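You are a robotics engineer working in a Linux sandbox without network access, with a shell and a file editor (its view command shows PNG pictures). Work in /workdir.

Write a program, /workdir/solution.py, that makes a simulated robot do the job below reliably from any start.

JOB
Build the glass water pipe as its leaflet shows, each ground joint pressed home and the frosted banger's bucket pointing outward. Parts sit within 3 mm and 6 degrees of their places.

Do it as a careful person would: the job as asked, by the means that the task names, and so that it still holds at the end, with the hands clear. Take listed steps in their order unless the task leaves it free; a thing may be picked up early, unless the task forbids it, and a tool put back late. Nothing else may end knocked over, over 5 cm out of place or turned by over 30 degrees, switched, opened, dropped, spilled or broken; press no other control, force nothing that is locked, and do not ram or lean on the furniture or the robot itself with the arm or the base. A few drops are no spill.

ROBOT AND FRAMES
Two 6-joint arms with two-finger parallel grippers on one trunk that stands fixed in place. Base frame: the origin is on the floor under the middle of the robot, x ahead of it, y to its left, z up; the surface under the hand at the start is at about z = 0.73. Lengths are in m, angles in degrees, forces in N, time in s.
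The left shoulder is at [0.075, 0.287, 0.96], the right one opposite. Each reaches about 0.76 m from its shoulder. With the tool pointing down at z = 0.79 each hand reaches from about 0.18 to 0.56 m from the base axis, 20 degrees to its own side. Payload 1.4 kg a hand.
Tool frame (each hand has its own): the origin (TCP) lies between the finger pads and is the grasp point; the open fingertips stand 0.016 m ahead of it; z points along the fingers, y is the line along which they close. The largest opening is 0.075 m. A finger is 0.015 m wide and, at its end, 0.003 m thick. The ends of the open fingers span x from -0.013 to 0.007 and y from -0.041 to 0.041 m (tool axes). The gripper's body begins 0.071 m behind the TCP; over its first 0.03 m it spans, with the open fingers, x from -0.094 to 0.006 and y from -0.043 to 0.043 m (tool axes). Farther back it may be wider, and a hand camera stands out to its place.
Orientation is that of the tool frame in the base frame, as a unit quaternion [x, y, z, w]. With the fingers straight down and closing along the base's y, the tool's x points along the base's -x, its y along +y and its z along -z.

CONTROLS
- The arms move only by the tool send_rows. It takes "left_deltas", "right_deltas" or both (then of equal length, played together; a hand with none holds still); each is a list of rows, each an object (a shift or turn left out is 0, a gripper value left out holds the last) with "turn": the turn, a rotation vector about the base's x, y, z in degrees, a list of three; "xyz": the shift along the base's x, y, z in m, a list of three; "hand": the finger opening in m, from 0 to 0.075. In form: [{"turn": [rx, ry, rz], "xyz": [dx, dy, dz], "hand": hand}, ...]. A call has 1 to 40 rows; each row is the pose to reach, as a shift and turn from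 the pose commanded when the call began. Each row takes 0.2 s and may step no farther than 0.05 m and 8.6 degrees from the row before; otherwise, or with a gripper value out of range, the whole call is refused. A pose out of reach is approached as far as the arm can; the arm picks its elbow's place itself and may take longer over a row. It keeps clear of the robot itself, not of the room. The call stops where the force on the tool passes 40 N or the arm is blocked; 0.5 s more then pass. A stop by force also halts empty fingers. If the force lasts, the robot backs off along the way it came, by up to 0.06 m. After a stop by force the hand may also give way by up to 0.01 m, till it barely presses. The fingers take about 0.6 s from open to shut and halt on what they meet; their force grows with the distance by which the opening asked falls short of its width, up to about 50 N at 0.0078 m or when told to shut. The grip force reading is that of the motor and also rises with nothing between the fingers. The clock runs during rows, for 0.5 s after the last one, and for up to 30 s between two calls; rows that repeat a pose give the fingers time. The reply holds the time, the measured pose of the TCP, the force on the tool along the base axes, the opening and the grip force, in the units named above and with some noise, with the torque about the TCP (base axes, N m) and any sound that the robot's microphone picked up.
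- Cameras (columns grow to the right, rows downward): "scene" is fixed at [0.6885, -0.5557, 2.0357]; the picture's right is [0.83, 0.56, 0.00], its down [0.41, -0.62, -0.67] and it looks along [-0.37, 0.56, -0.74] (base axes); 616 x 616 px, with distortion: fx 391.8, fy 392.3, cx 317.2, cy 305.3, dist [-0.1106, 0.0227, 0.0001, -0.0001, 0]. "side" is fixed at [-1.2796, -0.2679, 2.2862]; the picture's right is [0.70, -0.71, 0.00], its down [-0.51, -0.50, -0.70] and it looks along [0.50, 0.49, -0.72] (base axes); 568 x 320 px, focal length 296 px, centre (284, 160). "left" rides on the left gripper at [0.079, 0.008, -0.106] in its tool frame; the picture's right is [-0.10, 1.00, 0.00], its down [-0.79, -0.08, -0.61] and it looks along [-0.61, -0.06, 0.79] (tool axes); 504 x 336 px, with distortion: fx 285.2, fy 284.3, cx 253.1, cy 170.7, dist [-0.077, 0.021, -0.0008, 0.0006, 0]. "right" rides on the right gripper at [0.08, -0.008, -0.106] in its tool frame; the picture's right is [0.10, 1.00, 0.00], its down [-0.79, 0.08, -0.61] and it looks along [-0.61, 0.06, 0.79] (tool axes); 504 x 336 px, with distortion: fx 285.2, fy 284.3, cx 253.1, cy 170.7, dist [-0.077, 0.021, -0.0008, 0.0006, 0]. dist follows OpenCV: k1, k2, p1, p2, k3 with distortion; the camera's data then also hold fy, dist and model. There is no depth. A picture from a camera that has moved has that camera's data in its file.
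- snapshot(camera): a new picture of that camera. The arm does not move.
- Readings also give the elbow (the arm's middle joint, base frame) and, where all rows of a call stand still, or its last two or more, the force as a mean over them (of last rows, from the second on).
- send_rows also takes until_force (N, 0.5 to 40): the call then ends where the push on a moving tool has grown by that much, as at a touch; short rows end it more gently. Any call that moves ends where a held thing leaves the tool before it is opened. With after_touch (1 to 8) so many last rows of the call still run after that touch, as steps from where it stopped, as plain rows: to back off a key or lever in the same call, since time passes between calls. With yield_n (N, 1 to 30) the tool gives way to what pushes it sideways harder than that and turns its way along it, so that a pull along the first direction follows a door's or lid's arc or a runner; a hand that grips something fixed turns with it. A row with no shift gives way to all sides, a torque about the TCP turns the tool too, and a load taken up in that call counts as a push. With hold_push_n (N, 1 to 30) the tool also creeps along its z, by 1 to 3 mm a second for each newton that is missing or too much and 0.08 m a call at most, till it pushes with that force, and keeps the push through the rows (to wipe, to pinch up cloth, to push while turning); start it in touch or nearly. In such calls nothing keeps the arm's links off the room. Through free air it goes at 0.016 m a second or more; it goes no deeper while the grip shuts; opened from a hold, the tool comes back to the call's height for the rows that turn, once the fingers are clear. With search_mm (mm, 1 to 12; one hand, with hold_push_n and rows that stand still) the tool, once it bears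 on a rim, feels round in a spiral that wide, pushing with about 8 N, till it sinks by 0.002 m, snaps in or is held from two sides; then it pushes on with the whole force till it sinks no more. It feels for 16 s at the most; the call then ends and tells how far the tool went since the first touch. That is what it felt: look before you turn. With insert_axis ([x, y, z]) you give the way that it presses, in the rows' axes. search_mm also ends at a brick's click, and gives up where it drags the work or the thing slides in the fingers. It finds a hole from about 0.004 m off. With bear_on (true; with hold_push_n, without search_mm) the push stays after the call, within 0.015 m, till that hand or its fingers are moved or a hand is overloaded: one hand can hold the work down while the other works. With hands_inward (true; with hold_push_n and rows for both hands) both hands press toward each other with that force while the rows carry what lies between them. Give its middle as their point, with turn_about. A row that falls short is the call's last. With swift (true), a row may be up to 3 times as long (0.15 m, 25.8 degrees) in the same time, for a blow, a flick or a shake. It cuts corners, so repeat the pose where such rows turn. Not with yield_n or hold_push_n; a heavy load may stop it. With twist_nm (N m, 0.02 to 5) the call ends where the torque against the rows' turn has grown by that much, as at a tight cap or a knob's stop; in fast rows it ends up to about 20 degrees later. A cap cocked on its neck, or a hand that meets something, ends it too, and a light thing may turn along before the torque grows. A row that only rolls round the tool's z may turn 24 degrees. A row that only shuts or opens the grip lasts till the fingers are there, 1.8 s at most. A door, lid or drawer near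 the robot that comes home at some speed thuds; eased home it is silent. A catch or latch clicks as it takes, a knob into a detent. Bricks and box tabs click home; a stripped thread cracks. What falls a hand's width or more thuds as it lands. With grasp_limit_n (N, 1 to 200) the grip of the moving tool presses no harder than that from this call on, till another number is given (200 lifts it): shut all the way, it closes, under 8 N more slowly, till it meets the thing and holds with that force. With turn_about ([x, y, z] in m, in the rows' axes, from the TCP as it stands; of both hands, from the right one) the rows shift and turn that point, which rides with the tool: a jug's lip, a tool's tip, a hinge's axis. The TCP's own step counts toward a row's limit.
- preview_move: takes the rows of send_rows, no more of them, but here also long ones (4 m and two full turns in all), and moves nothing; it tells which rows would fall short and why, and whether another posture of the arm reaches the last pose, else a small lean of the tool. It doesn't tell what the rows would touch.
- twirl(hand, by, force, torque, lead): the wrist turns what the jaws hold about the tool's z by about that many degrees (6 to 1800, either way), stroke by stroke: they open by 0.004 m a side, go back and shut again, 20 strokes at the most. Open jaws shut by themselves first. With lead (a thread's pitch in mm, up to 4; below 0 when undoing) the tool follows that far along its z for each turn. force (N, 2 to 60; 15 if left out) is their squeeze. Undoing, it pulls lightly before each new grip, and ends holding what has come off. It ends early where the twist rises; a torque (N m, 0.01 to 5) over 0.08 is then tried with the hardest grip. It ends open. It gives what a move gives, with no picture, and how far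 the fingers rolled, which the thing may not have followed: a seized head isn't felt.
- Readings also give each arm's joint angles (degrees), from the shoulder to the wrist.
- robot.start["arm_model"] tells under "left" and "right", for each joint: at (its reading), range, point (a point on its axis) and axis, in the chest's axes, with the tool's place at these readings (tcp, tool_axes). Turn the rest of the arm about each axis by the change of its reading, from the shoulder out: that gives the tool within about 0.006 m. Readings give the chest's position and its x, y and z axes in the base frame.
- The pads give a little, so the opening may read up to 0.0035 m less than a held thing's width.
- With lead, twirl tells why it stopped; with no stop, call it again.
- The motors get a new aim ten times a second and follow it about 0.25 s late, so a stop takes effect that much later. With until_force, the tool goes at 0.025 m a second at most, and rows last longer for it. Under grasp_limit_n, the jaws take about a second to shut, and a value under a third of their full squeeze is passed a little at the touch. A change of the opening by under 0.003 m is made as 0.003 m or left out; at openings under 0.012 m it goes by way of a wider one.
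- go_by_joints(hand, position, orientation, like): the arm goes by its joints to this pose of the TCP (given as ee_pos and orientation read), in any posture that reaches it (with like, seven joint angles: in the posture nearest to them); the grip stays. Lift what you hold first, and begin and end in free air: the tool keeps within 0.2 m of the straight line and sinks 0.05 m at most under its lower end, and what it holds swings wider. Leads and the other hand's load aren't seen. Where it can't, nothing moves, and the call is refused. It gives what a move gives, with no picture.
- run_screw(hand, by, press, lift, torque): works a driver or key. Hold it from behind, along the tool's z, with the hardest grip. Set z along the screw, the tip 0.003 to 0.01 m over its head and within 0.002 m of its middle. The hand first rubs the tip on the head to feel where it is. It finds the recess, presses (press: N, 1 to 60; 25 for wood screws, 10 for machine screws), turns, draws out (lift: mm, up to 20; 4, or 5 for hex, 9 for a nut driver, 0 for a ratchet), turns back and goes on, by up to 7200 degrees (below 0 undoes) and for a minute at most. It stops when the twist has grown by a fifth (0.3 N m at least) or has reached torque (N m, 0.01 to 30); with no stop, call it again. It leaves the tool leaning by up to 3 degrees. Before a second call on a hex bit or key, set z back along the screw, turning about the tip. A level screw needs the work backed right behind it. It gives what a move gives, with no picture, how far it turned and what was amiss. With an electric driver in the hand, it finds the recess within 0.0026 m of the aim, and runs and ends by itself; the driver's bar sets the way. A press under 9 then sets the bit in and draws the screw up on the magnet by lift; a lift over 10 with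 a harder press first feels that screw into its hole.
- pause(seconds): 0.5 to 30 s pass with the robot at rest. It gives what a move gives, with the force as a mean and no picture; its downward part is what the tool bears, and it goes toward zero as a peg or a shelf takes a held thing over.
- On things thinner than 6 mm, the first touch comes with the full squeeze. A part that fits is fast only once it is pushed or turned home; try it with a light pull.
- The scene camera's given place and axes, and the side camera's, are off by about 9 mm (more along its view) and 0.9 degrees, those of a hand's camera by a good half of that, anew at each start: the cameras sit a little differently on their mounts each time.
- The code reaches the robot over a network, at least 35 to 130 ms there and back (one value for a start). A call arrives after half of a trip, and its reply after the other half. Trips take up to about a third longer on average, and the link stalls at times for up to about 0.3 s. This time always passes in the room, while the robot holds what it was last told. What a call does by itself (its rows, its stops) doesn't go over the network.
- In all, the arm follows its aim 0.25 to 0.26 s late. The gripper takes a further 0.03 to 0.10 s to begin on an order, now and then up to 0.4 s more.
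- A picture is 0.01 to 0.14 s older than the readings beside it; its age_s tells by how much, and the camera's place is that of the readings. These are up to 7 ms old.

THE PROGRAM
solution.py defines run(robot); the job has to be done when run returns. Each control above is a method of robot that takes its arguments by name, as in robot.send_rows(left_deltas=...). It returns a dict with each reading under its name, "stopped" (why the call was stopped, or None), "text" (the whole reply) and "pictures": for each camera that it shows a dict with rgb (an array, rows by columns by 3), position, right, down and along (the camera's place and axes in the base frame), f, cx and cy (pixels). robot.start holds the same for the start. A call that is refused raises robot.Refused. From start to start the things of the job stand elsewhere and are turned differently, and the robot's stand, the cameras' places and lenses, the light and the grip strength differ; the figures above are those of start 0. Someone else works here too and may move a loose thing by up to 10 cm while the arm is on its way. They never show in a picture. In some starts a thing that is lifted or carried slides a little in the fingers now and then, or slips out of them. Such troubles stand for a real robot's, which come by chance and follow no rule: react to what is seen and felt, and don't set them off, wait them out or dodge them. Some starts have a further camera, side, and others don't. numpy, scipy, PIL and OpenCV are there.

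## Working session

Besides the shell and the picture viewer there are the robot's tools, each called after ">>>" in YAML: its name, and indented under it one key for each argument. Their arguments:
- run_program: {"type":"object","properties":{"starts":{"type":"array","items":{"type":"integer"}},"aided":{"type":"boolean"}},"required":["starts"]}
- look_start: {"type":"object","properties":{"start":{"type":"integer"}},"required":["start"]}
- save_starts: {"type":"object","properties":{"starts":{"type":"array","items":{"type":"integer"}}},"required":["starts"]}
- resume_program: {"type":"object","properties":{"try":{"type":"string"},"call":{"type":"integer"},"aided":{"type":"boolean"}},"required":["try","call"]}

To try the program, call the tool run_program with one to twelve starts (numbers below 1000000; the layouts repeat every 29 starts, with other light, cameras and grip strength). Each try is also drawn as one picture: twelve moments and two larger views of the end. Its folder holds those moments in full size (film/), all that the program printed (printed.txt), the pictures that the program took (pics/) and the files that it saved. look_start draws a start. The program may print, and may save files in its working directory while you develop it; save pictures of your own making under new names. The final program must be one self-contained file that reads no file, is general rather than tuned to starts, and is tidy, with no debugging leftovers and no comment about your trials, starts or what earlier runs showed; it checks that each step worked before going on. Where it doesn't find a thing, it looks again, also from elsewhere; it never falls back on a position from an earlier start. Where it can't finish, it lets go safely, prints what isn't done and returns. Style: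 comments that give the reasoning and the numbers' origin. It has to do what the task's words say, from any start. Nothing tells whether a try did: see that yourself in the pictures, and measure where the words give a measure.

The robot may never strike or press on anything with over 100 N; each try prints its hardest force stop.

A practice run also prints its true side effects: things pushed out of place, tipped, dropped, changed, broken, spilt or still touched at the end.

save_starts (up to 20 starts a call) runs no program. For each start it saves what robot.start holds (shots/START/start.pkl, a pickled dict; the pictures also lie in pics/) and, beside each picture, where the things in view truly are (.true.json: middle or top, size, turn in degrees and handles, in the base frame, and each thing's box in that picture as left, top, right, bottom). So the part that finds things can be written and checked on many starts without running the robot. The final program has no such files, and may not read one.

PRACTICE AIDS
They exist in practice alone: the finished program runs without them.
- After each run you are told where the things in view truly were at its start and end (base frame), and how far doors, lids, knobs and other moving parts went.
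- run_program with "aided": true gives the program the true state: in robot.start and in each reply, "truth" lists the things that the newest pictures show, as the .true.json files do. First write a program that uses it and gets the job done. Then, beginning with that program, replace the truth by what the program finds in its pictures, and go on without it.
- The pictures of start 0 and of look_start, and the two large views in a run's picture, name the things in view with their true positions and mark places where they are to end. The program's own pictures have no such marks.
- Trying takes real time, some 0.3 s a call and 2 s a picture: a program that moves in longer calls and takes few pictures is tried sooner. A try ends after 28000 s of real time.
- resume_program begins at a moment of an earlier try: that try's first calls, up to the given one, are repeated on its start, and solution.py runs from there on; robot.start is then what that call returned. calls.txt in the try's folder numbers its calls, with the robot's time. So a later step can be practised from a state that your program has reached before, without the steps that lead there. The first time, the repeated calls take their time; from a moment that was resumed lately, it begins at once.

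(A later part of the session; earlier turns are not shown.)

>>> run_program:
  starts: [5018,5047,1505,5040,5041,5042,5045,5051,5053,5060,5061,5076]
  aided: true

```text
start 5018: the program ran to its end; ended at 1093 s after 761 calls; force stops 0; side effects: none; picture: runs/026_start5018/film.png
truly, at the start (base frame, m): honeycomb diffuser middle [0.432, 0.266, 0.757], turned -78.0 degrees; honeycomb diffuser middle [0.438, -0.287, 0.757], turned -89.0 degrees; banger liner middle [0.436, -0.151, 0.752], turned -89.0 degrees; bubble cap middle [0.437, -0.219, 0.771], turned -89.0 degrees; bowl lid middle [0.417, 0.332, 0.764], turned -78.0 degrees; long downstem middle [0.574, 0.22, 0.74], turned -96.0 degrees; reclaim catcher middle [0.56, -0.149, 0.771], turned -89.0 degrees; blue chamber middle [0.562, -0.285, 0.778], turned -89.0 degrees; small ash catcher middle [0.436, 0.501, 0.748], turned 168.0 degrees; frosted banger middle [0.498, -0.175, 0.765], turned -89.0 degrees; short downstem middle [0.492, 0.279, 0.766], turned -78.0 degrees; green chamber middle [0.525, 0.424, 0.778], turned -78.0 degrees; round bowl middle [0.389, 0.447, 0.742], turned 43.0 degrees; straight mouthpiece middle [0.561, -0.217, 0.787], turned -89.0 degrees; first bamboo rack middle [0.478, 0.345, 0.744], turned -78.0 degrees; pipe base middle [0.498, 0.07, 0.772], turned -90.0 degrees
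truly, at the end (base frame, m): banger liner middle [0.499, -0.054, 0.881], turned -86.0 degrees; bubble cap middle [0.499, -0.054, 0.911], turned -71.0 degrees; bowl lid middle [0.498, 0.149, 0.95], turned -105.0 degrees; long downstem middle [0.498, 0.15, 0.793], turned 151.0 degrees; reclaim catcher middle [0.498, -0.01, 0.821], turned -60.0 degrees; blue chamber middle [0.498, 0.07, 0.835], turned -49.0 degrees; small ash catcher middle [0.498, 0.15, 0.852], turned 99.0 degrees; frosted banger middle [0.499, -0.035, 0.861], turned -90.0 degrees; short downstem middle [0.498, 0.15, 0.884], turned -99.0 degrees; green chamber middle [0.498, 0.07, 0.895], turned -111.0 degrees; round bowl middle [0.498, 0.15, 0.92], turned -123.0 degrees; straight mouthpiece middle [0.498, 0.07, 0.964], turned -62.0 degrees; first bamboo rack middle [0.481, 0.341, 0.744], turned -77.0 degrees; second bamboo rack middle [0.498, -0.218, 0.744], turned -89.0 degrees
761 left [] clock 1093 cpu 132 real 1642 pics 239

start 5047: the program ran to its end; ended at 1133 s after 761 calls; force stops 0; side effects: none; picture: runs/026_start5047/film.png
truly, at the start (base frame, m): honeycomb diffuser middle [0.432, 0.266, 0.757], turned -78.0 degrees; honeycomb diffuser middle [0.438, -0.287, 0.757], turned -89.0 degrees; banger liner middle [0.436, -0.151, 0.752], turned -89.0 degrees; bubble cap middle [0.437, -0.219, 0.771], turned -89.0 degrees; bowl lid middle [0.417, 0.332, 0.764], turned -78.0 degrees; long downstem middle [0.574, 0.22, 0.74], turned -96.0 degrees; reclaim catcher middle [0.56, -0.149, 0.771], turned -89.0 degrees; blue chamber middle [0.562, -0.285, 0.778], turned -89.0 degrees; small ash catcher middle [0.436, 0.501, 0.748], turned 168.0 degrees; frosted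 banger middle [0.498, -0.175, 0.765], turned -89.0 degrees; short downstem middle [0.492, 0.279, 0.766], turned -78.0 degrees; green chamber middle [0.525, 0.424, 0.778], turned -78.0 degrees; round bowl middle [0.389, 0.447, 0.742], turned 43.0 degrees; straight mouthpiece middle [0.561, -0.217, 0.787], turned -89.0 degrees; pipe base middle [0.498, 0.07, 0.772], turned -90.0 degrees; second bamboo rack middle [0.499, -0.218, 0.744], turned -89.0 degrees
truly, at the end (base frame, m): banger liner middle [0.499, -0.054, 0.881], turned -78.0 degrees; bubble cap middle [0.499, -0.054, 0.911], turned -70.0 degrees; bowl lid middle [0.499, 0.149, 0.95], turned -104.0 degrees; long downstem middle [0.499, 0.15, 0.793], turned 133.0 degrees; reclaim catcher middle [0.499, -0.01, 0.821], turned -50.0 degrees; blue chamber middle [0.499, 0.07, 0.835], turned -52.0 degrees; small ash catcher middle [0.499, 0.15, 0.852], turned 91.0 degrees; frosted banger middle [0.499, -0.034, 0.861], turned -89.0 degrees; short downstem middle [0.499, 0.15, 0.884], turned -80.0 degrees; green chamber middle [0.499, 0.07, 0.895], turned -135.0 degrees; round bowl middle [0.499, 0.15, 0.92], turned -116.0 degrees; straight mouthpiece middle [0.499, 0.07, 0.964], turned -72.0 degrees; first bamboo rack middle [0.484, 0.345, 0.744], turned -80.0 degrees; second bamboo rack middle [0.498, -0.218, 0.744], turned -89.0 degrees
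130 long downstem: the arm was stopped
761 left [] clock 1132 cpu 120 real 1618 pics 238

start 1505: the program ran to its end; ended at 983 s after 692 calls; force stops 0; side effects: none; picture: runs/026_start1505/film.png
truly, at the start (base frame, m): honeycomb diffuser middle [0.416, 0.327, 0.757], turned -90.0 degrees; honeycomb diffuser middle [0.416, -0.223, 0.757], turned -90.0 degrees; banger liner middle [0.416, -0.087, 0.752], turned -90.0 degrees; bubble cap middle [0.416, -0.155, 0.771], turned -90.0 degrees; bowl lid middle [0.416, 0.395, 0.764], turned -90.0 degrees; long downstem middle [0.353, 0.268, 0.74], turned 123.0 degrees; reclaim catcher middle [0.54, -0.087, 0.771], turned -90.0 degrees; blue chamber middle [0.54, -0.223, 0.778], turned -90.0 degrees; small ash catcher middle [0.54, 0.395, 0.777], turned -90.0 degrees; frosted banger middle [0.478, -0.112, 0.765], turned -90.0 degrees; short downstem middle [0.324, 0.521, 0.741], turned -149.0 degrees; green chamber middle [0.54, 0.463, 0.778], turned -90.0 degrees; round bowl middle [0.478, 0.395, 0.762], turned -90.0 degrees; straight mouthpiece middle [0.54, -0.155, 0.787], turned -90.0 degrees; pipe base middle [0.498, 0.12, 0.772], turned -90.0 degrees; second bamboo rack middle [0.478, -0.155, 0.744], turned -90.0 degrees
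truly, at the end (base frame, m): banger liner middle [0.5, -0.004, 0.881], turned -85.0 degrees; bubble cap middle [0.5, -0.003, 0.911], turned -82.0 degrees; bowl lid middle [0.499, 0.2, 0.95], turned -122.0 degrees; long downstem middle [0.499, 0.2, 0.793], turned -165.0 degrees; reclaim catcher middle [0.498, 0.04, 0.821], turned -54.0 degrees; blue chamber middle [0.499, 0.12, 0.835], turned -61.0 degrees; small ash catcher middle [0.499, 0.2, 0.852], turned -119.0 degrees; frosted banger middle [0.499, 0.015, 0.861], turned -90.0 degrees; short downstem middle [0.499, 0.2, 0.884], turned -152.0 degrees; green chamber middle [0.499, 0.12, 0.895], turned -124.0 degrees; round bowl middle [0.499, 0.2, 0.92], turned -120.0 degrees; straight mouthpiece middle [0.499, 0.12, 0.964], turned -68.0 degrees; first bamboo rack middle [0.478, 0.395, 0.744], turned -90.0 degrees; second bamboo rack middle [0.478, -0.155, 0.744], turned -90.0 degrees
692 left [] clock 983 cpu 104 real 1534 pics 220

start 5040: the program ran to its end; ended at 912 s after 668 calls; force stops 0; side effects: none; picture: runs/026_start5040/film.png
truly, at the start (base frame, m): honeycomb diffuser middle [0.382, 0.188, 0.757], turned -90.0 degrees; honeycomb diffuser middle [0.366, -0.373, 0.757], turned -90.0 degrees; banger liner middle [0.366, -0.237, 0.752], turned -90.0 degrees; bubble cap middle [0.366, -0.305, 0.771], turned -90.0 degrees; bowl lid middle [0.382, 0.256, 0.764], turned -90.0 degrees; long downstem middle [0.506, 0.188, 0.774], turned -90.0 degrees; reclaim catcher middle [0.31, -0.092, 0.745], turned 160.0 degrees; blue chamber middle [0.49, -0.373, 0.778], turned -90.0 degrees; small ash catcher middle [0.506, 0.256, 0.777], turned -90.0 degrees; frosted banger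 middle [0.428, -0.262, 0.765], turned -90.0 degrees; short downstem middle [0.284, 0.104, 0.741], turned 158.0 degrees; green chamber middle [0.505, 0.324, 0.778], turned -90.0 degrees; round bowl middle [0.268, 0.3, 0.742], turned 168.0 degrees; straight mouthpiece middle [0.49, -0.305, 0.787], turned -90.0 degrees; second bamboo rack middle [0.428, -0.305, 0.744], turned -90.0 degrees; pipe base middle [0.448, -0.03, 0.772], turned -90.0 degrees
truly, at the end (base frame, m): banger liner middle [0.449, -0.154, 0.881], turned -73.0 degrees; bubble cap middle [0.449, -0.154, 0.911], turned -71.0 degrees; bowl lid middle [0.449, 0.05, 0.95], turned -113.0 degrees; long downstem middle [0.448, 0.05, 0.793], turned -106.0 degrees; reclaim catcher middle [0.448, -0.11, 0.821], turned -157.0 degrees; blue chamber middle [0.448, -0.03, 0.835], turned -12.0 degrees; small ash catcher middle [0.448, 0.05, 0.852], turned -118.0 degrees; frosted banger middle [0.448, -0.135, 0.861], turned -90.0 degrees; short downstem middle [0.448, 0.05, 0.884], turned -150.0 degrees; green chamber middle [0.448, -0.03, 0.895], turned -119.0 degrees; round bowl middle [0.448, 0.05, 0.92], turned 170.0 degrees; straight mouthpiece middle [0.448, -0.03, 0.964], turned -49.0 degrees; second bamboo rack middle [0.428, -0.305, 0.744], turned -90.0 degrees; first bamboo rack middle [0.444, 0.256, 0.744], turned -90.0 degrees
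668 left [] clock 911 cpu 97 real 1377 pics 211

start 5041: the program ran to its end; ended at 824 s after 592 calls; force stops 0; side effects: none; picture: runs/026_start5041/film.png
truly, at the start (base frame, m): honeycomb diffuser middle [0.314, 0.169, 0.757], turned -100.0 degrees; honeycomb diffuser middle [0.354, -0.359, 0.757], turned -83.0 degrees; banger liner middle [0.337, -0.224, 0.752], turned -83.0 degrees; bubble cap middle [0.346, -0.291, 0.771], turned -83.0 degrees; bowl lid middle [0.326, 0.236, 0.764], turned -100.0 degrees; long downstem middle [0.436, 0.147, 0.774], turned -100.0 degrees; reclaim catcher middle [0.461, -0.209, 0.771], turned -83.0 degrees; blue chamber middle [0.477, -0.344, 0.778], turned -83.0 degrees; small ash catcher middle [0.448, 0.214, 0.777], turned -100.0 degrees; frosted banger middle [0.402, -0.241, 0.765], turned -83.0 degrees; short downstem middle [0.375, 0.158, 0.766], turned -100.0 degrees; green chamber middle [0.46, 0.281, 0.778], turned -100.0 degrees; round bowl middle [0.425, 0.393, 0.742], turned 72.0 degrees; straight mouthpiece middle [0.469, -0.277, 0.787], turned -83.0 degrees; pipe base middle [0.398, -0.03, 0.772], turned -90.0 degrees; second bamboo rack middle [0.407, -0.284, 0.744], turned -83.0 degrees
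truly, at the end (base frame, m): banger liner middle [0.397, -0.154, 0.881], turned -52.0 degrees; bubble cap middle [0.398, -0.154, 0.911], turned -60.0 degrees; bowl lid middle [0.399, 0.05, 0.95], turned -121.0 degrees; long downstem middle [0.398, 0.05, 0.793], turned -102.0 degrees; reclaim catcher middle [0.398, -0.11, 0.821], turned -60.0 degrees; blue chamber middle [0.398, -0.03, 0.835], turned 0.0 degrees; small ash catcher middle [0.398, 0.05, 0.852], turned -115.0 degrees; frosted banger middle [0.398, -0.135, 0.861], turned -91.0 degrees; short downstem middle [0.398, 0.05, 0.884], turned -117.0 degrees; green chamber middle [0.398, -0.03, 0.895], turned -147.0 degrees; round bowl middle [0.398, 0.05, 0.92], turned 104.0 degrees; straight mouthpiece middle [0.398, -0.03, 0.964], turned -41.0 degrees; second bamboo rack middle [0.407, -0.284, 0.744], turned -83.0 degrees; first bamboo rack middle [0.387, 0.225, 0.744], turned -100.0 degrees; teal t-shirt middle [0.601, -0.581, 0.774], its own corners (two of the hem, then the upper outer ends) [[0.593, -0.488, 0.733], [0.62, -0.592, 0.732], [0.472, -0.501, 0.742], [0.661, -0.513, 0.731]], the middle of its top edge [0.569, -0.692, 0.734], 12% lying open
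592 left [] clock 824 cpu 92 real 1281 pics 193

start 5042: the program ran to its end; ended at 1005 s after 707 calls; force stops 0; side effects: none; picture: runs/026_start5042/film.png
truly, at the start (base frame, m): honeycomb diffuser middle [0.366, 0.277, 0.757], turned -90.0 degrees; honeycomb diffuser middle [0.394, -0.28, 0.757], turned -87.0 degrees; banger liner middle [0.387, -0.144, 0.752], turned -87.0 degrees; bubble cap middle [0.391, -0.212, 0.771], turned -87.0 degrees; bowl lid middle [0.366, 0.345, 0.764], turned -90.0 degrees; long downstem middle [0.379, 0.473, 0.74], turned 117.0 degrees; reclaim catcher middle [0.511, -0.138, 0.771], turned -87.0 degrees; blue chamber middle [0.518, -0.274, 0.778], turned -87.0 degrees; small ash catcher middle [0.49, 0.345, 0.777], turned -90.0 degrees; frosted banger middle [0.451, -0.166, 0.765], turned -87.0 degrees; short downstem middle [0.428, 0.277, 0.766], turned -90.0 degrees; green chamber middle [0.49, 0.413, 0.778], turned -90.0 degrees; round bowl middle [0.295, 0.413, 0.742], turned 135.0 degrees; straight mouthpiece middle [0.515, -0.206, 0.787], turned -87.0 degrees; pipe base middle [0.448, 0.07, 0.772], turned -90.0 degrees; first bamboo rack middle [0.428, 0.345, 0.744], turned -90.0 degrees
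truly, at the end (base frame, m): banger liner middle [0.448, -0.053, 0.881], turned -86.0 degrees; bubble cap middle [0.448, -0.052, 0.911], turned -67.0 degrees; bowl lid middle [0.448, 0.149, 0.95], turned -134.0 degrees; long downstem middle [0.448, 0.15, 0.793], turned 155.0 degrees; reclaim catcher middle [0.448, -0.01, 0.821], turned -46.0 degrees; blue chamber middle [0.448, 0.07, 0.835], turned -53.0 degrees; small ash catcher middle [0.448, 0.15, 0.852], turned -125.0 degrees; frosted banger middle [0.448, -0.035, 0.861], turned -90.0 degrees; short downstem middle [0.448, 0.15, 0.884], turned -111.0 degrees; green chamber middle [0.448, 0.07, 0.895], turned -141.0 degrees; round bowl middle [0.448, 0.15, 0.92], turned -111.0 degrees; straight mouthpiece middle [0.448, 0.07, 0.964], turned -57.0 degrees; first bamboo rack middle [0.428, 0.345, 0.744], turned -90.0 degrees; second bamboo rack middle [0.453, -0.209, 0.744], turned -87.0 degrees; teal t-shirt middle [0.651, -0.482, 0.774], its own corners (two of the hem, then the upper outer ends) [[0.643, -0.388, 0.733], [0.67, -0.492, 0.732], [0.522, -0.401, 0.742], [0.71, -0.413, 0.731]], the middle of its top edge [0.619, -0.592, 0.734], 12% lying open
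99 long downstem: something is in the hand's way
707 left [] clock 1004 cpu 110 real 1475 pics 222

start 5045: the program ran to its end; ended at 981 s after 668 calls; force stops 0; side effects: none; picture: runs/026_start5045/film.png
truly, at the start (base frame, m): honeycomb diffuser middle [0.407, 0.22, 0.74], turned -74.0 degrees; honeycomb diffuser middle [0.427, -0.275, 0.757], turned -93.0 degrees; banger liner middle [0.434, -0.139, 0.752], turned -93.0 degrees; bubble cap middle [0.43, -0.207, 0.771], turned -93.0 degrees; bowl lid middle [0.457, 0.357, 0.764], turned -86.0 degrees; long downstem middle [0.595, 0.225, 0.74], turned 80.0 degrees; reclaim catcher middle [0.557, -0.146, 0.771], turned -93.0 degrees; blue chamber middle [0.551, -0.281, 0.778], turned -93.0 degrees; small ash catcher middle [0.381, 0.418, 0.769], turned -82.0 degrees; frosted banger middle [0.494, -0.167, 0.765], turned -93.0 degrees; short downstem middle [0.523, 0.293, 0.766], turned -86.0 degrees; green chamber middle [0.576, 0.433, 0.778], turned -86.0 degrees; round bowl middle [0.519, 0.361, 0.762], turned -86.0 degrees; straight mouthpiece middle [0.554, -0.213, 0.787], turned -93.0 degrees; pipe base middle [0.498, 0.07, 0.772], turned -90.0 degrees; first bamboo rack middle [0.519, 0.361, 0.744], turned -86.0 degrees
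truly, at the end (base frame, m): banger liner middle [0.498, -0.053, 0.881], turned -91.0 degrees; bubble cap middle [0.499, -0.053, 0.911], turned -73.0 degrees; bowl lid middle [0.499, 0.15, 0.95], turned -120.0 degrees; long downstem middle [0.499, 0.15, 0.793], turned -114.0 degrees; reclaim catcher middle [0.498, -0.01, 0.821], turned -57.0 degrees; blue chamber middle [0.498, 0.07, 0.835], turned -70.0 degrees; small ash catcher middle [0.499, 0.15, 0.852], turned -121.0 degrees; frosted banger middle [0.498, -0.035, 0.861], turned -91.0 degrees; short downstem middle [0.499, 0.15, 0.884], turned -117.0 degrees; green chamber middle [0.498, 0.07, 0.895], turned -116.0 degrees; round bowl middle [0.499, 0.15, 0.92], turned -117.0 degrees; straight mouthpiece middle [0.498, 0.07, 0.964], turned -69.0 degrees; first bamboo rack middle [0.519, 0.361, 0.744], turned -86.0 degrees; second bamboo rack middle [0.492, -0.21, 0.744], turned -93.0 degrees
668 left [] clock 981 cpu 100 real 1428 pics 210

start 5051: the program ran to its end; ended at 1057 s after 774 calls; force stops 0; side effects: none; picture: runs/026_start5051/film.png
truly, at the start (base frame, m): honeycomb diffuser middle [0.43, 0.271, 0.757], turned -90.0 degrees; honeycomb diffuser middle [0.417, -0.271, 0.757], turned -95.0 degrees; banger liner middle [0.428, -0.136, 0.752], turned -95.0 degrees; bubble cap middle [0.422, -0.204, 0.771], turned -95.0 degrees; bowl lid middle [0.43, 0.339, 0.764], turned -90.0 degrees; long downstem middle [0.568, 0.223, 0.74], turned -113.0 degrees; reclaim catcher middle [0.552, -0.146, 0.771], turned -95.0 degrees; blue chamber middle [0.54, -0.282, 0.778], turned -95.0 degrees; small ash catcher middle [0.554, 0.34, 0.777], turned -90.0 degrees; frosted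 banger middle [0.494, -0.111, 0.764], turned -67.0 degrees; short downstem middle [0.326, 0.462, 0.741], turned -28.0 degrees; green chamber middle [0.553, 0.408, 0.778], turned -90.0 degrees; round bowl middle [0.492, 0.34, 0.762], turned -89.0 degrees; straight mouthpiece middle [0.546, -0.214, 0.787], turned -95.0 degrees; first bamboo rack middle [0.492, 0.34, 0.744], turned -90.0 degrees; second bamboo rack middle [0.484, -0.209, 0.744], turned -95.0 degrees
truly, at the end (base frame, m): banger liner middle [0.499, -0.053, 0.881], turned -96.0 degrees; bubble cap middle [0.499, -0.052, 0.911], turned -73.0 degrees; bowl lid middle [0.499, 0.151, 0.95], turned -100.0 degrees; long downstem middle [0.499, 0.15, 0.793], turned -172.0 degrees; reclaim catcher middle [0.499, -0.01, 0.821], turned -45.0 degrees; blue chamber middle [0.499, 0.07, 0.835], turned -66.0 degrees; small ash catcher middle [0.499, 0.15, 0.852], turned -112.0 degrees; frosted banger middle [0.499, -0.034, 0.861], turned -90.0 degrees; short downstem middle [0.499, 0.15, 0.884], turned 151.0 degrees; green chamber middle [0.499, 0.07, 0.895], turned -125.0 degrees; round bowl middle [0.499, 0.15, 0.92], turned -109.0 degrees; straight mouthpiece middle [0.499, 0.07, 0.964], turned -52.0 degrees; first bamboo rack middle [0.492, 0.34, 0.744], turned -90.0 degrees; second bamboo rack middle [0.484, -0.209, 0.744], turned -95.0 degrees
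774 left [] clock 1057 cpu 135 real 1646 pics 251

start 5053: the program ran to its end; ended at 946 s after 674 calls; force stops 0; side effects: none; picture: runs/026_start5053/film.png
truly, at the start (base frame, m): honeycomb diffuser middle [0.34, 0.21, 0.757], turned -92.0 degrees; honeycomb diffuser middle [0.405, -0.369, 0.757], turned -79.0 degrees; banger liner middle [0.38, -0.235, 0.752], turned -79.0 degrees; bubble cap middle [0.393, -0.302, 0.771], turned -79.0 degrees; bowl lid middle [0.343, 0.278, 0.764], turned -92.0 degrees; long downstem middle [0.383, 0.126, 0.74], turned 76.0 degrees; reclaim catcher middle [0.502, -0.213, 0.771], turned -79.0 degrees; blue chamber middle [0.527, -0.346, 0.778], turned -79.0 degrees; small ash catcher middle [0.467, 0.273, 0.777], turned -92.0 degrees; frosted banger middle [0.446, -0.248, 0.765], turned -79.0 degrees; short downstem middle [0.452, 0.119, 0.74], turned -10.0 degrees; green chamber middle [0.469, 0.341, 0.778], turned -92.0 degrees; round bowl middle [0.405, 0.276, 0.762], turned -92.0 degrees; straight mouthpiece middle [0.514, -0.279, 0.787], turned -79.0 degrees; pipe base middle [0.448, -0.03, 0.772], turned -90.0 degrees; first bamboo rack middle [0.405, 0.276, 0.744], turned -92.0 degrees
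truly, at the end (base frame, m): banger liner middle [0.448, -0.153, 0.881], turned -66.0 degrees; bubble cap middle [0.448, -0.153, 0.911], turned -60.0 degrees; bowl lid middle [0.448, 0.049, 0.95], turned -67.0 degrees; long downstem middle [0.448, 0.05, 0.793], turned 173.0 degrees; reclaim catcher middle [0.448, -0.11, 0.821], turned -63.0 degrees; blue chamber middle [0.448, -0.03, 0.835], turned -7.0 degrees; small ash catcher middle [0.448, 0.05, 0.852], turned -127.0 degrees; frosted banger middle [0.448, -0.135, 0.861], turned -91.0 degrees; short downstem middle [0.448, 0.05, 0.884], turned 162.0 degrees; green chamber middle [0.448, -0.03, 0.895], turned -140.0 degrees; round bowl middle [0.448, 0.05, 0.92], turned -111.0 degrees; straight mouthpiece middle [0.448, -0.03, 0.964], turned -39.0 degrees; first bamboo rack middle [0.405, 0.276, 0.744], turned -92.0 degrees; second bamboo rack middle [0.453, -0.291, 0.744], turned -79.0 degrees
674 left [] clock 945 cpu 102 real 1393 pics 212

start 5060: the program ran to its end; ended at 849 s after 602 calls; force stops 0; side effects: none; picture: runs/026_start5060/film.png
truly, at the start (base frame, m): honeycomb diffuser middle [0.283, 0.155, 0.757], turned -79.0 degrees; honeycomb diffuser middle [0.32, -0.383, 0.757], turned -91.0 degrees; banger liner middle [0.323, -0.247, 0.752], turned -91.0 degrees; bubble cap middle [0.322, -0.315, 0.771], turned -91.0 degrees; bowl lid middle [0.27, 0.222, 0.764], turned -79.0 degrees; long downstem middle [0.405, 0.179, 0.774], turned -79.0 degrees; reclaim catcher middle [0.519, -0.207, 0.745], turned -60.0 degrees; blue chamber middle [0.444, -0.386, 0.778], turned -91.0 degrees; small ash catcher middle [0.392, 0.245, 0.777], turned -79.0 degrees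; frosted banger middle [0.399, -0.219, 0.764], turned -96.0 degrees; short downstem middle [0.344, 0.167, 0.766], turned -79.0 degrees; green chamber middle [0.379, 0.312, 0.778], turned -79.0 degrees; round bowl middle [0.331, 0.234, 0.762], turned -79.0 degrees; straight mouthpiece middle [0.446, -0.318, 0.787], turned -91.0 degrees; second bamboo rack middle [0.384, -0.316, 0.744], turned -91.0 degrees; pipe base middle [0.398, -0.03, 0.772], turned -90.0 degrees
truly, at the end (base frame, m): banger liner middle [0.399, -0.155, 0.881], turned -98.0 degrees; bubble cap middle [0.399, -0.155, 0.911], turned 12.0 degrees; bowl lid middle [0.399, 0.051, 0.95], turned -108.0 degrees; long downstem middle [0.398, 0.05, 0.793], turned -89.0 degrees; reclaim catcher middle [0.398, -0.11, 0.821], turned 143.0 degrees; blue chamber middle [0.398, -0.03, 0.835], turned -61.0 degrees; small ash catcher middle [0.398, 0.05, 0.852], turned -98.0 degrees; frosted banger middle [0.398, -0.135, 0.861], turned -90.0 degrees; short downstem middle [0.398, 0.05, 0.884], turned -85.0 degrees; green chamber middle [0.398, -0.03, 0.895], turned -120.0 degrees; round bowl middle [0.398, 0.05, 0.92], turned -95.0 degrees; straight mouthpiece middle [0.398, -0.03, 0.964], turned -49.0 degrees; second bamboo rack middle [0.384, -0.316, 0.744], turned -91.0 degrees; first bamboo rack middle [0.331, 0.234, 0.744], turned -79.0 degrees; teal t-shirt middle [0.601, -0.582, 0.774], its own corners (two of the hem, then the upper outer ends) [[0.593, -0.488, 0.733], [0.62, -0.592, 0.732], [0.472, -0.501, 0.742], [0.66, -0.513, 0.731]], the middle of its top edge [0.569, -0.692, 0.734], 12% lying open
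602 left [] clock 849 cpu 100 real 1394 pics 197

start 5061: the program ran to its end; ended at 982 s after 700 calls; force stops 0; side effects: none; picture: runs/026_start5061/film.png
truly, at the start (base frame, m): honeycomb diffuser middle [0.443, 0.238, 0.757], turned -90.0 degrees; honeycomb diffuser middle [0.421, -0.267, 0.757], turned -98.0 degrees; banger liner middle [0.376, -0.079, 0.743], turned -143.0 degrees; bubble cap middle [0.431, -0.2, 0.771], turned -98.0 degrees; bowl lid middle [0.443, 0.306, 0.764], turned -90.0 degrees; long downstem middle [0.347, 0.229, 0.74], turned -159.0 degrees; reclaim catcher middle [0.366, -0.134, 0.745], turned 91.0 degrees; blue chamber middle [0.543, -0.285, 0.778], turned -98.0 degrees; small ash catcher middle [0.567, 0.306, 0.777], turned -90.0 degrees; frosted banger middle [0.498, -0.166, 0.765], turned -98.0 degrees; short downstem middle [0.505, 0.238, 0.766], turned -90.0 degrees; green chamber middle [0.567, 0.374, 0.778], turned -90.0 degrees; round bowl middle [0.505, 0.306, 0.762], turned -90.0 degrees; straight mouthpiece middle [0.553, -0.218, 0.787], turned -98.0 degrees; pipe base middle [0.498, 0.07, 0.772], turned -90.0 degrees; first bamboo rack middle [0.505, 0.306, 0.744], turned -90.0 degrees
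truly, at the end (base frame, m): banger liner middle [0.499, -0.054, 0.881], turned 134.0 degrees; bubble cap middle [0.5, -0.053, 0.911], turned -84.0 degrees; bowl lid middle [0.498, 0.149, 0.95], turned -117.0 degrees; long downstem middle [0.499, 0.15, 0.793], turned -127.0 degrees; reclaim catcher middle [0.499, -0.01, 0.821], turned -171.0 degrees; blue chamber middle [0.499, 0.07, 0.835], turned -61.0 degrees; small ash catcher middle [0.499, 0.15, 0.852], turned -107.0 degrees; frosted banger middle [0.499, -0.035, 0.861], turned -90.0 degrees; short downstem middle [0.499, 0.15, 0.884], turned -108.0 degrees; green chamber middle [0.499, 0.07, 0.895], turned -133.0 degrees; round bowl middle [0.499, 0.15, 0.92], turned -110.0 degrees; straight mouthpiece middle [0.499, 0.07, 0.964], turned -62.0 degrees; first bamboo rack middle [0.505, 0.305, 0.744], turned -90.0 degrees; second bamboo rack middle [0.492, -0.209, 0.744], turned -98.0 degrees
700 left [] clock 982 cpu 102 real 1530 pics 222

start 5076: the program ran to its end; ended at 1041 s after 750 calls; force stops 0; side effects: none; picture: runs/026_start5076/film.png
truly, at the start (base frame, m): honeycomb diffuser middle [0.432, 0.266, 0.757], turned -78.0 degrees; honeycomb diffuser middle [0.438, -0.287, 0.757], turned -89.0 degrees; banger liner middle [0.436, -0.151, 0.752], turned -89.0 degrees; bubble cap middle [0.437, -0.219, 0.771], turned -89.0 degrees; bowl lid middle [0.417, 0.332, 0.764], turned -78.0 degrees; long downstem middle [0.574, 0.22, 0.74], turned -96.0 degrees; reclaim catcher middle [0.56, -0.149, 0.771], turned -89.0 degrees; blue chamber middle [0.562, -0.285, 0.778], turned -89.0 degrees; small ash catcher middle [0.436, 0.501, 0.748], turned 168.0 degrees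; frosted banger middle [0.498, -0.175, 0.765], turned -89.0 degrees; short downstem middle [0.492, 0.279, 0.766], turned -78.0 degrees; green chamber middle [0.525, 0.424, 0.778], turned -78.0 degrees; round bowl middle [0.389, 0.447, 0.742], turned 43.0 degrees; straight mouthpiece middle [0.561, -0.217, 0.787], turned -89.0 degrees; first bamboo rack middle [0.478, 0.345, 0.744], turned -78.0 degrees; pipe base middle [0.498, 0.07, 0.772], turned -90.0 degrees
truly, at the end (base frame, m): banger liner middle [0.499, -0.053, 0.881], turned -84.0 degrees; bubble cap middle [0.499, -0.053, 0.911], turned -70.0 degrees; bowl lid middle [0.5, 0.15, 0.95], turned -99.0 degrees; long downstem middle [0.499, 0.15, 0.793], turned 148.0 degrees; reclaim catcher middle [0.499, -0.01, 0.821], turned -61.0 degrees; blue chamber middle [0.499, 0.07, 0.835], turned -59.0 degrees; small ash catcher middle [0.499, 0.15, 0.852], turned 89.0 degrees; frosted banger middle [0.498, -0.035, 0.861], turned -90.0 degrees; short downstem middle [0.499, 0.15, 0.884], turned -82.0 degrees; green chamber middle [0.499, 0.07, 0.895], turned -133.0 degrees; round bowl middle [0.499, 0.15, 0.92], turned -125.0 degrees; straight mouthpiece middle [0.499, 0.07, 0.964], turned -57.0 degrees; first bamboo rack middle [0.489, 0.339, 0.744], turned -80.0 degrees; second bamboo rack middle [0.498, -0.218, 0.744], turned -89.0 degrees
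750 left [] clock 1041 cpu 115 real 1561 pics 236
```

```bash
cd /workdir && ls && ls src && wc -l src/* && ls runs | tail -15
```

```text
c1.py
calls.py
campose.py
classic.py
cmpnets.py
convold.py
data
devassist.py
devdrop.py
devload.py
devpush.py
devrec.py
devsetup.py
devtask.py
devtruth.py
e8.py
endmont.py
enterstat.py
export.py
fing.pkl
fromrun.py
jumps.py
lab
labcheck.py
labels.py
loose1.py
mk.sh
mont.py
net
old
pics
pressstat.py
py
runs
s10.pkl
seeat.py
shapecheck.py
shots
show.py
show_truth.py
showdata.py
showlab.py
showlab2.py
solution.py
solve1.py
src
start0
sysid.py
t_b.py
t_banger.py
t_cover.py
t_d.py
t_ex.py
t_find.py
t_find2.py
t_lag.py
t_none.py
t_open.py
t_plan.py
t_route.py
t_shape.py
t_survey.py
t_swing.py
t_syn.py
t_tmp.py
t_tmp2.py
t_why.py
train.py
unet.py
00_head.py
10_math.py
20_kin.py
30_solids.py
40_kit.py
50_world.py
52_view.py
55_plan.py
60_motion.py
65_eyes.py
70_task.py
90_network.py
    21 src/00_head.py
   107 src/10_math.py
    93 src/20_kin.py
   136 src/30_solids.py
    67 src/40_kit.py
   345 src/50_world.py
   114 src/52_view.py
   358 src/55_plan.py
   108 src/60_motion.py
   256 src/65_eyes.py
   496 src/70_task.py
   617 src/90_network.py
  2718 total
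024_start5023
025_start5018
025_start5047
026_start1505
026_start5018
026_start5040
026_start5041
026_start5042
026_start5045
026_start5047
026_start5051
026_start5053
026_start5060
026_start5061
026_start5076
```

```bash
cd /workdir && cat src/[0-9]*.py > solution.py && python3 -m py_compile solution.py && wc solution.py && grep -n "open(\|truth\|pickle\|TRACE\|trace" solution.py | cut -c1-160 | head; cp solution.py old/final_b.py; cp -r src old/src26
```

```text
  2718  15779 189917 solution.py
```

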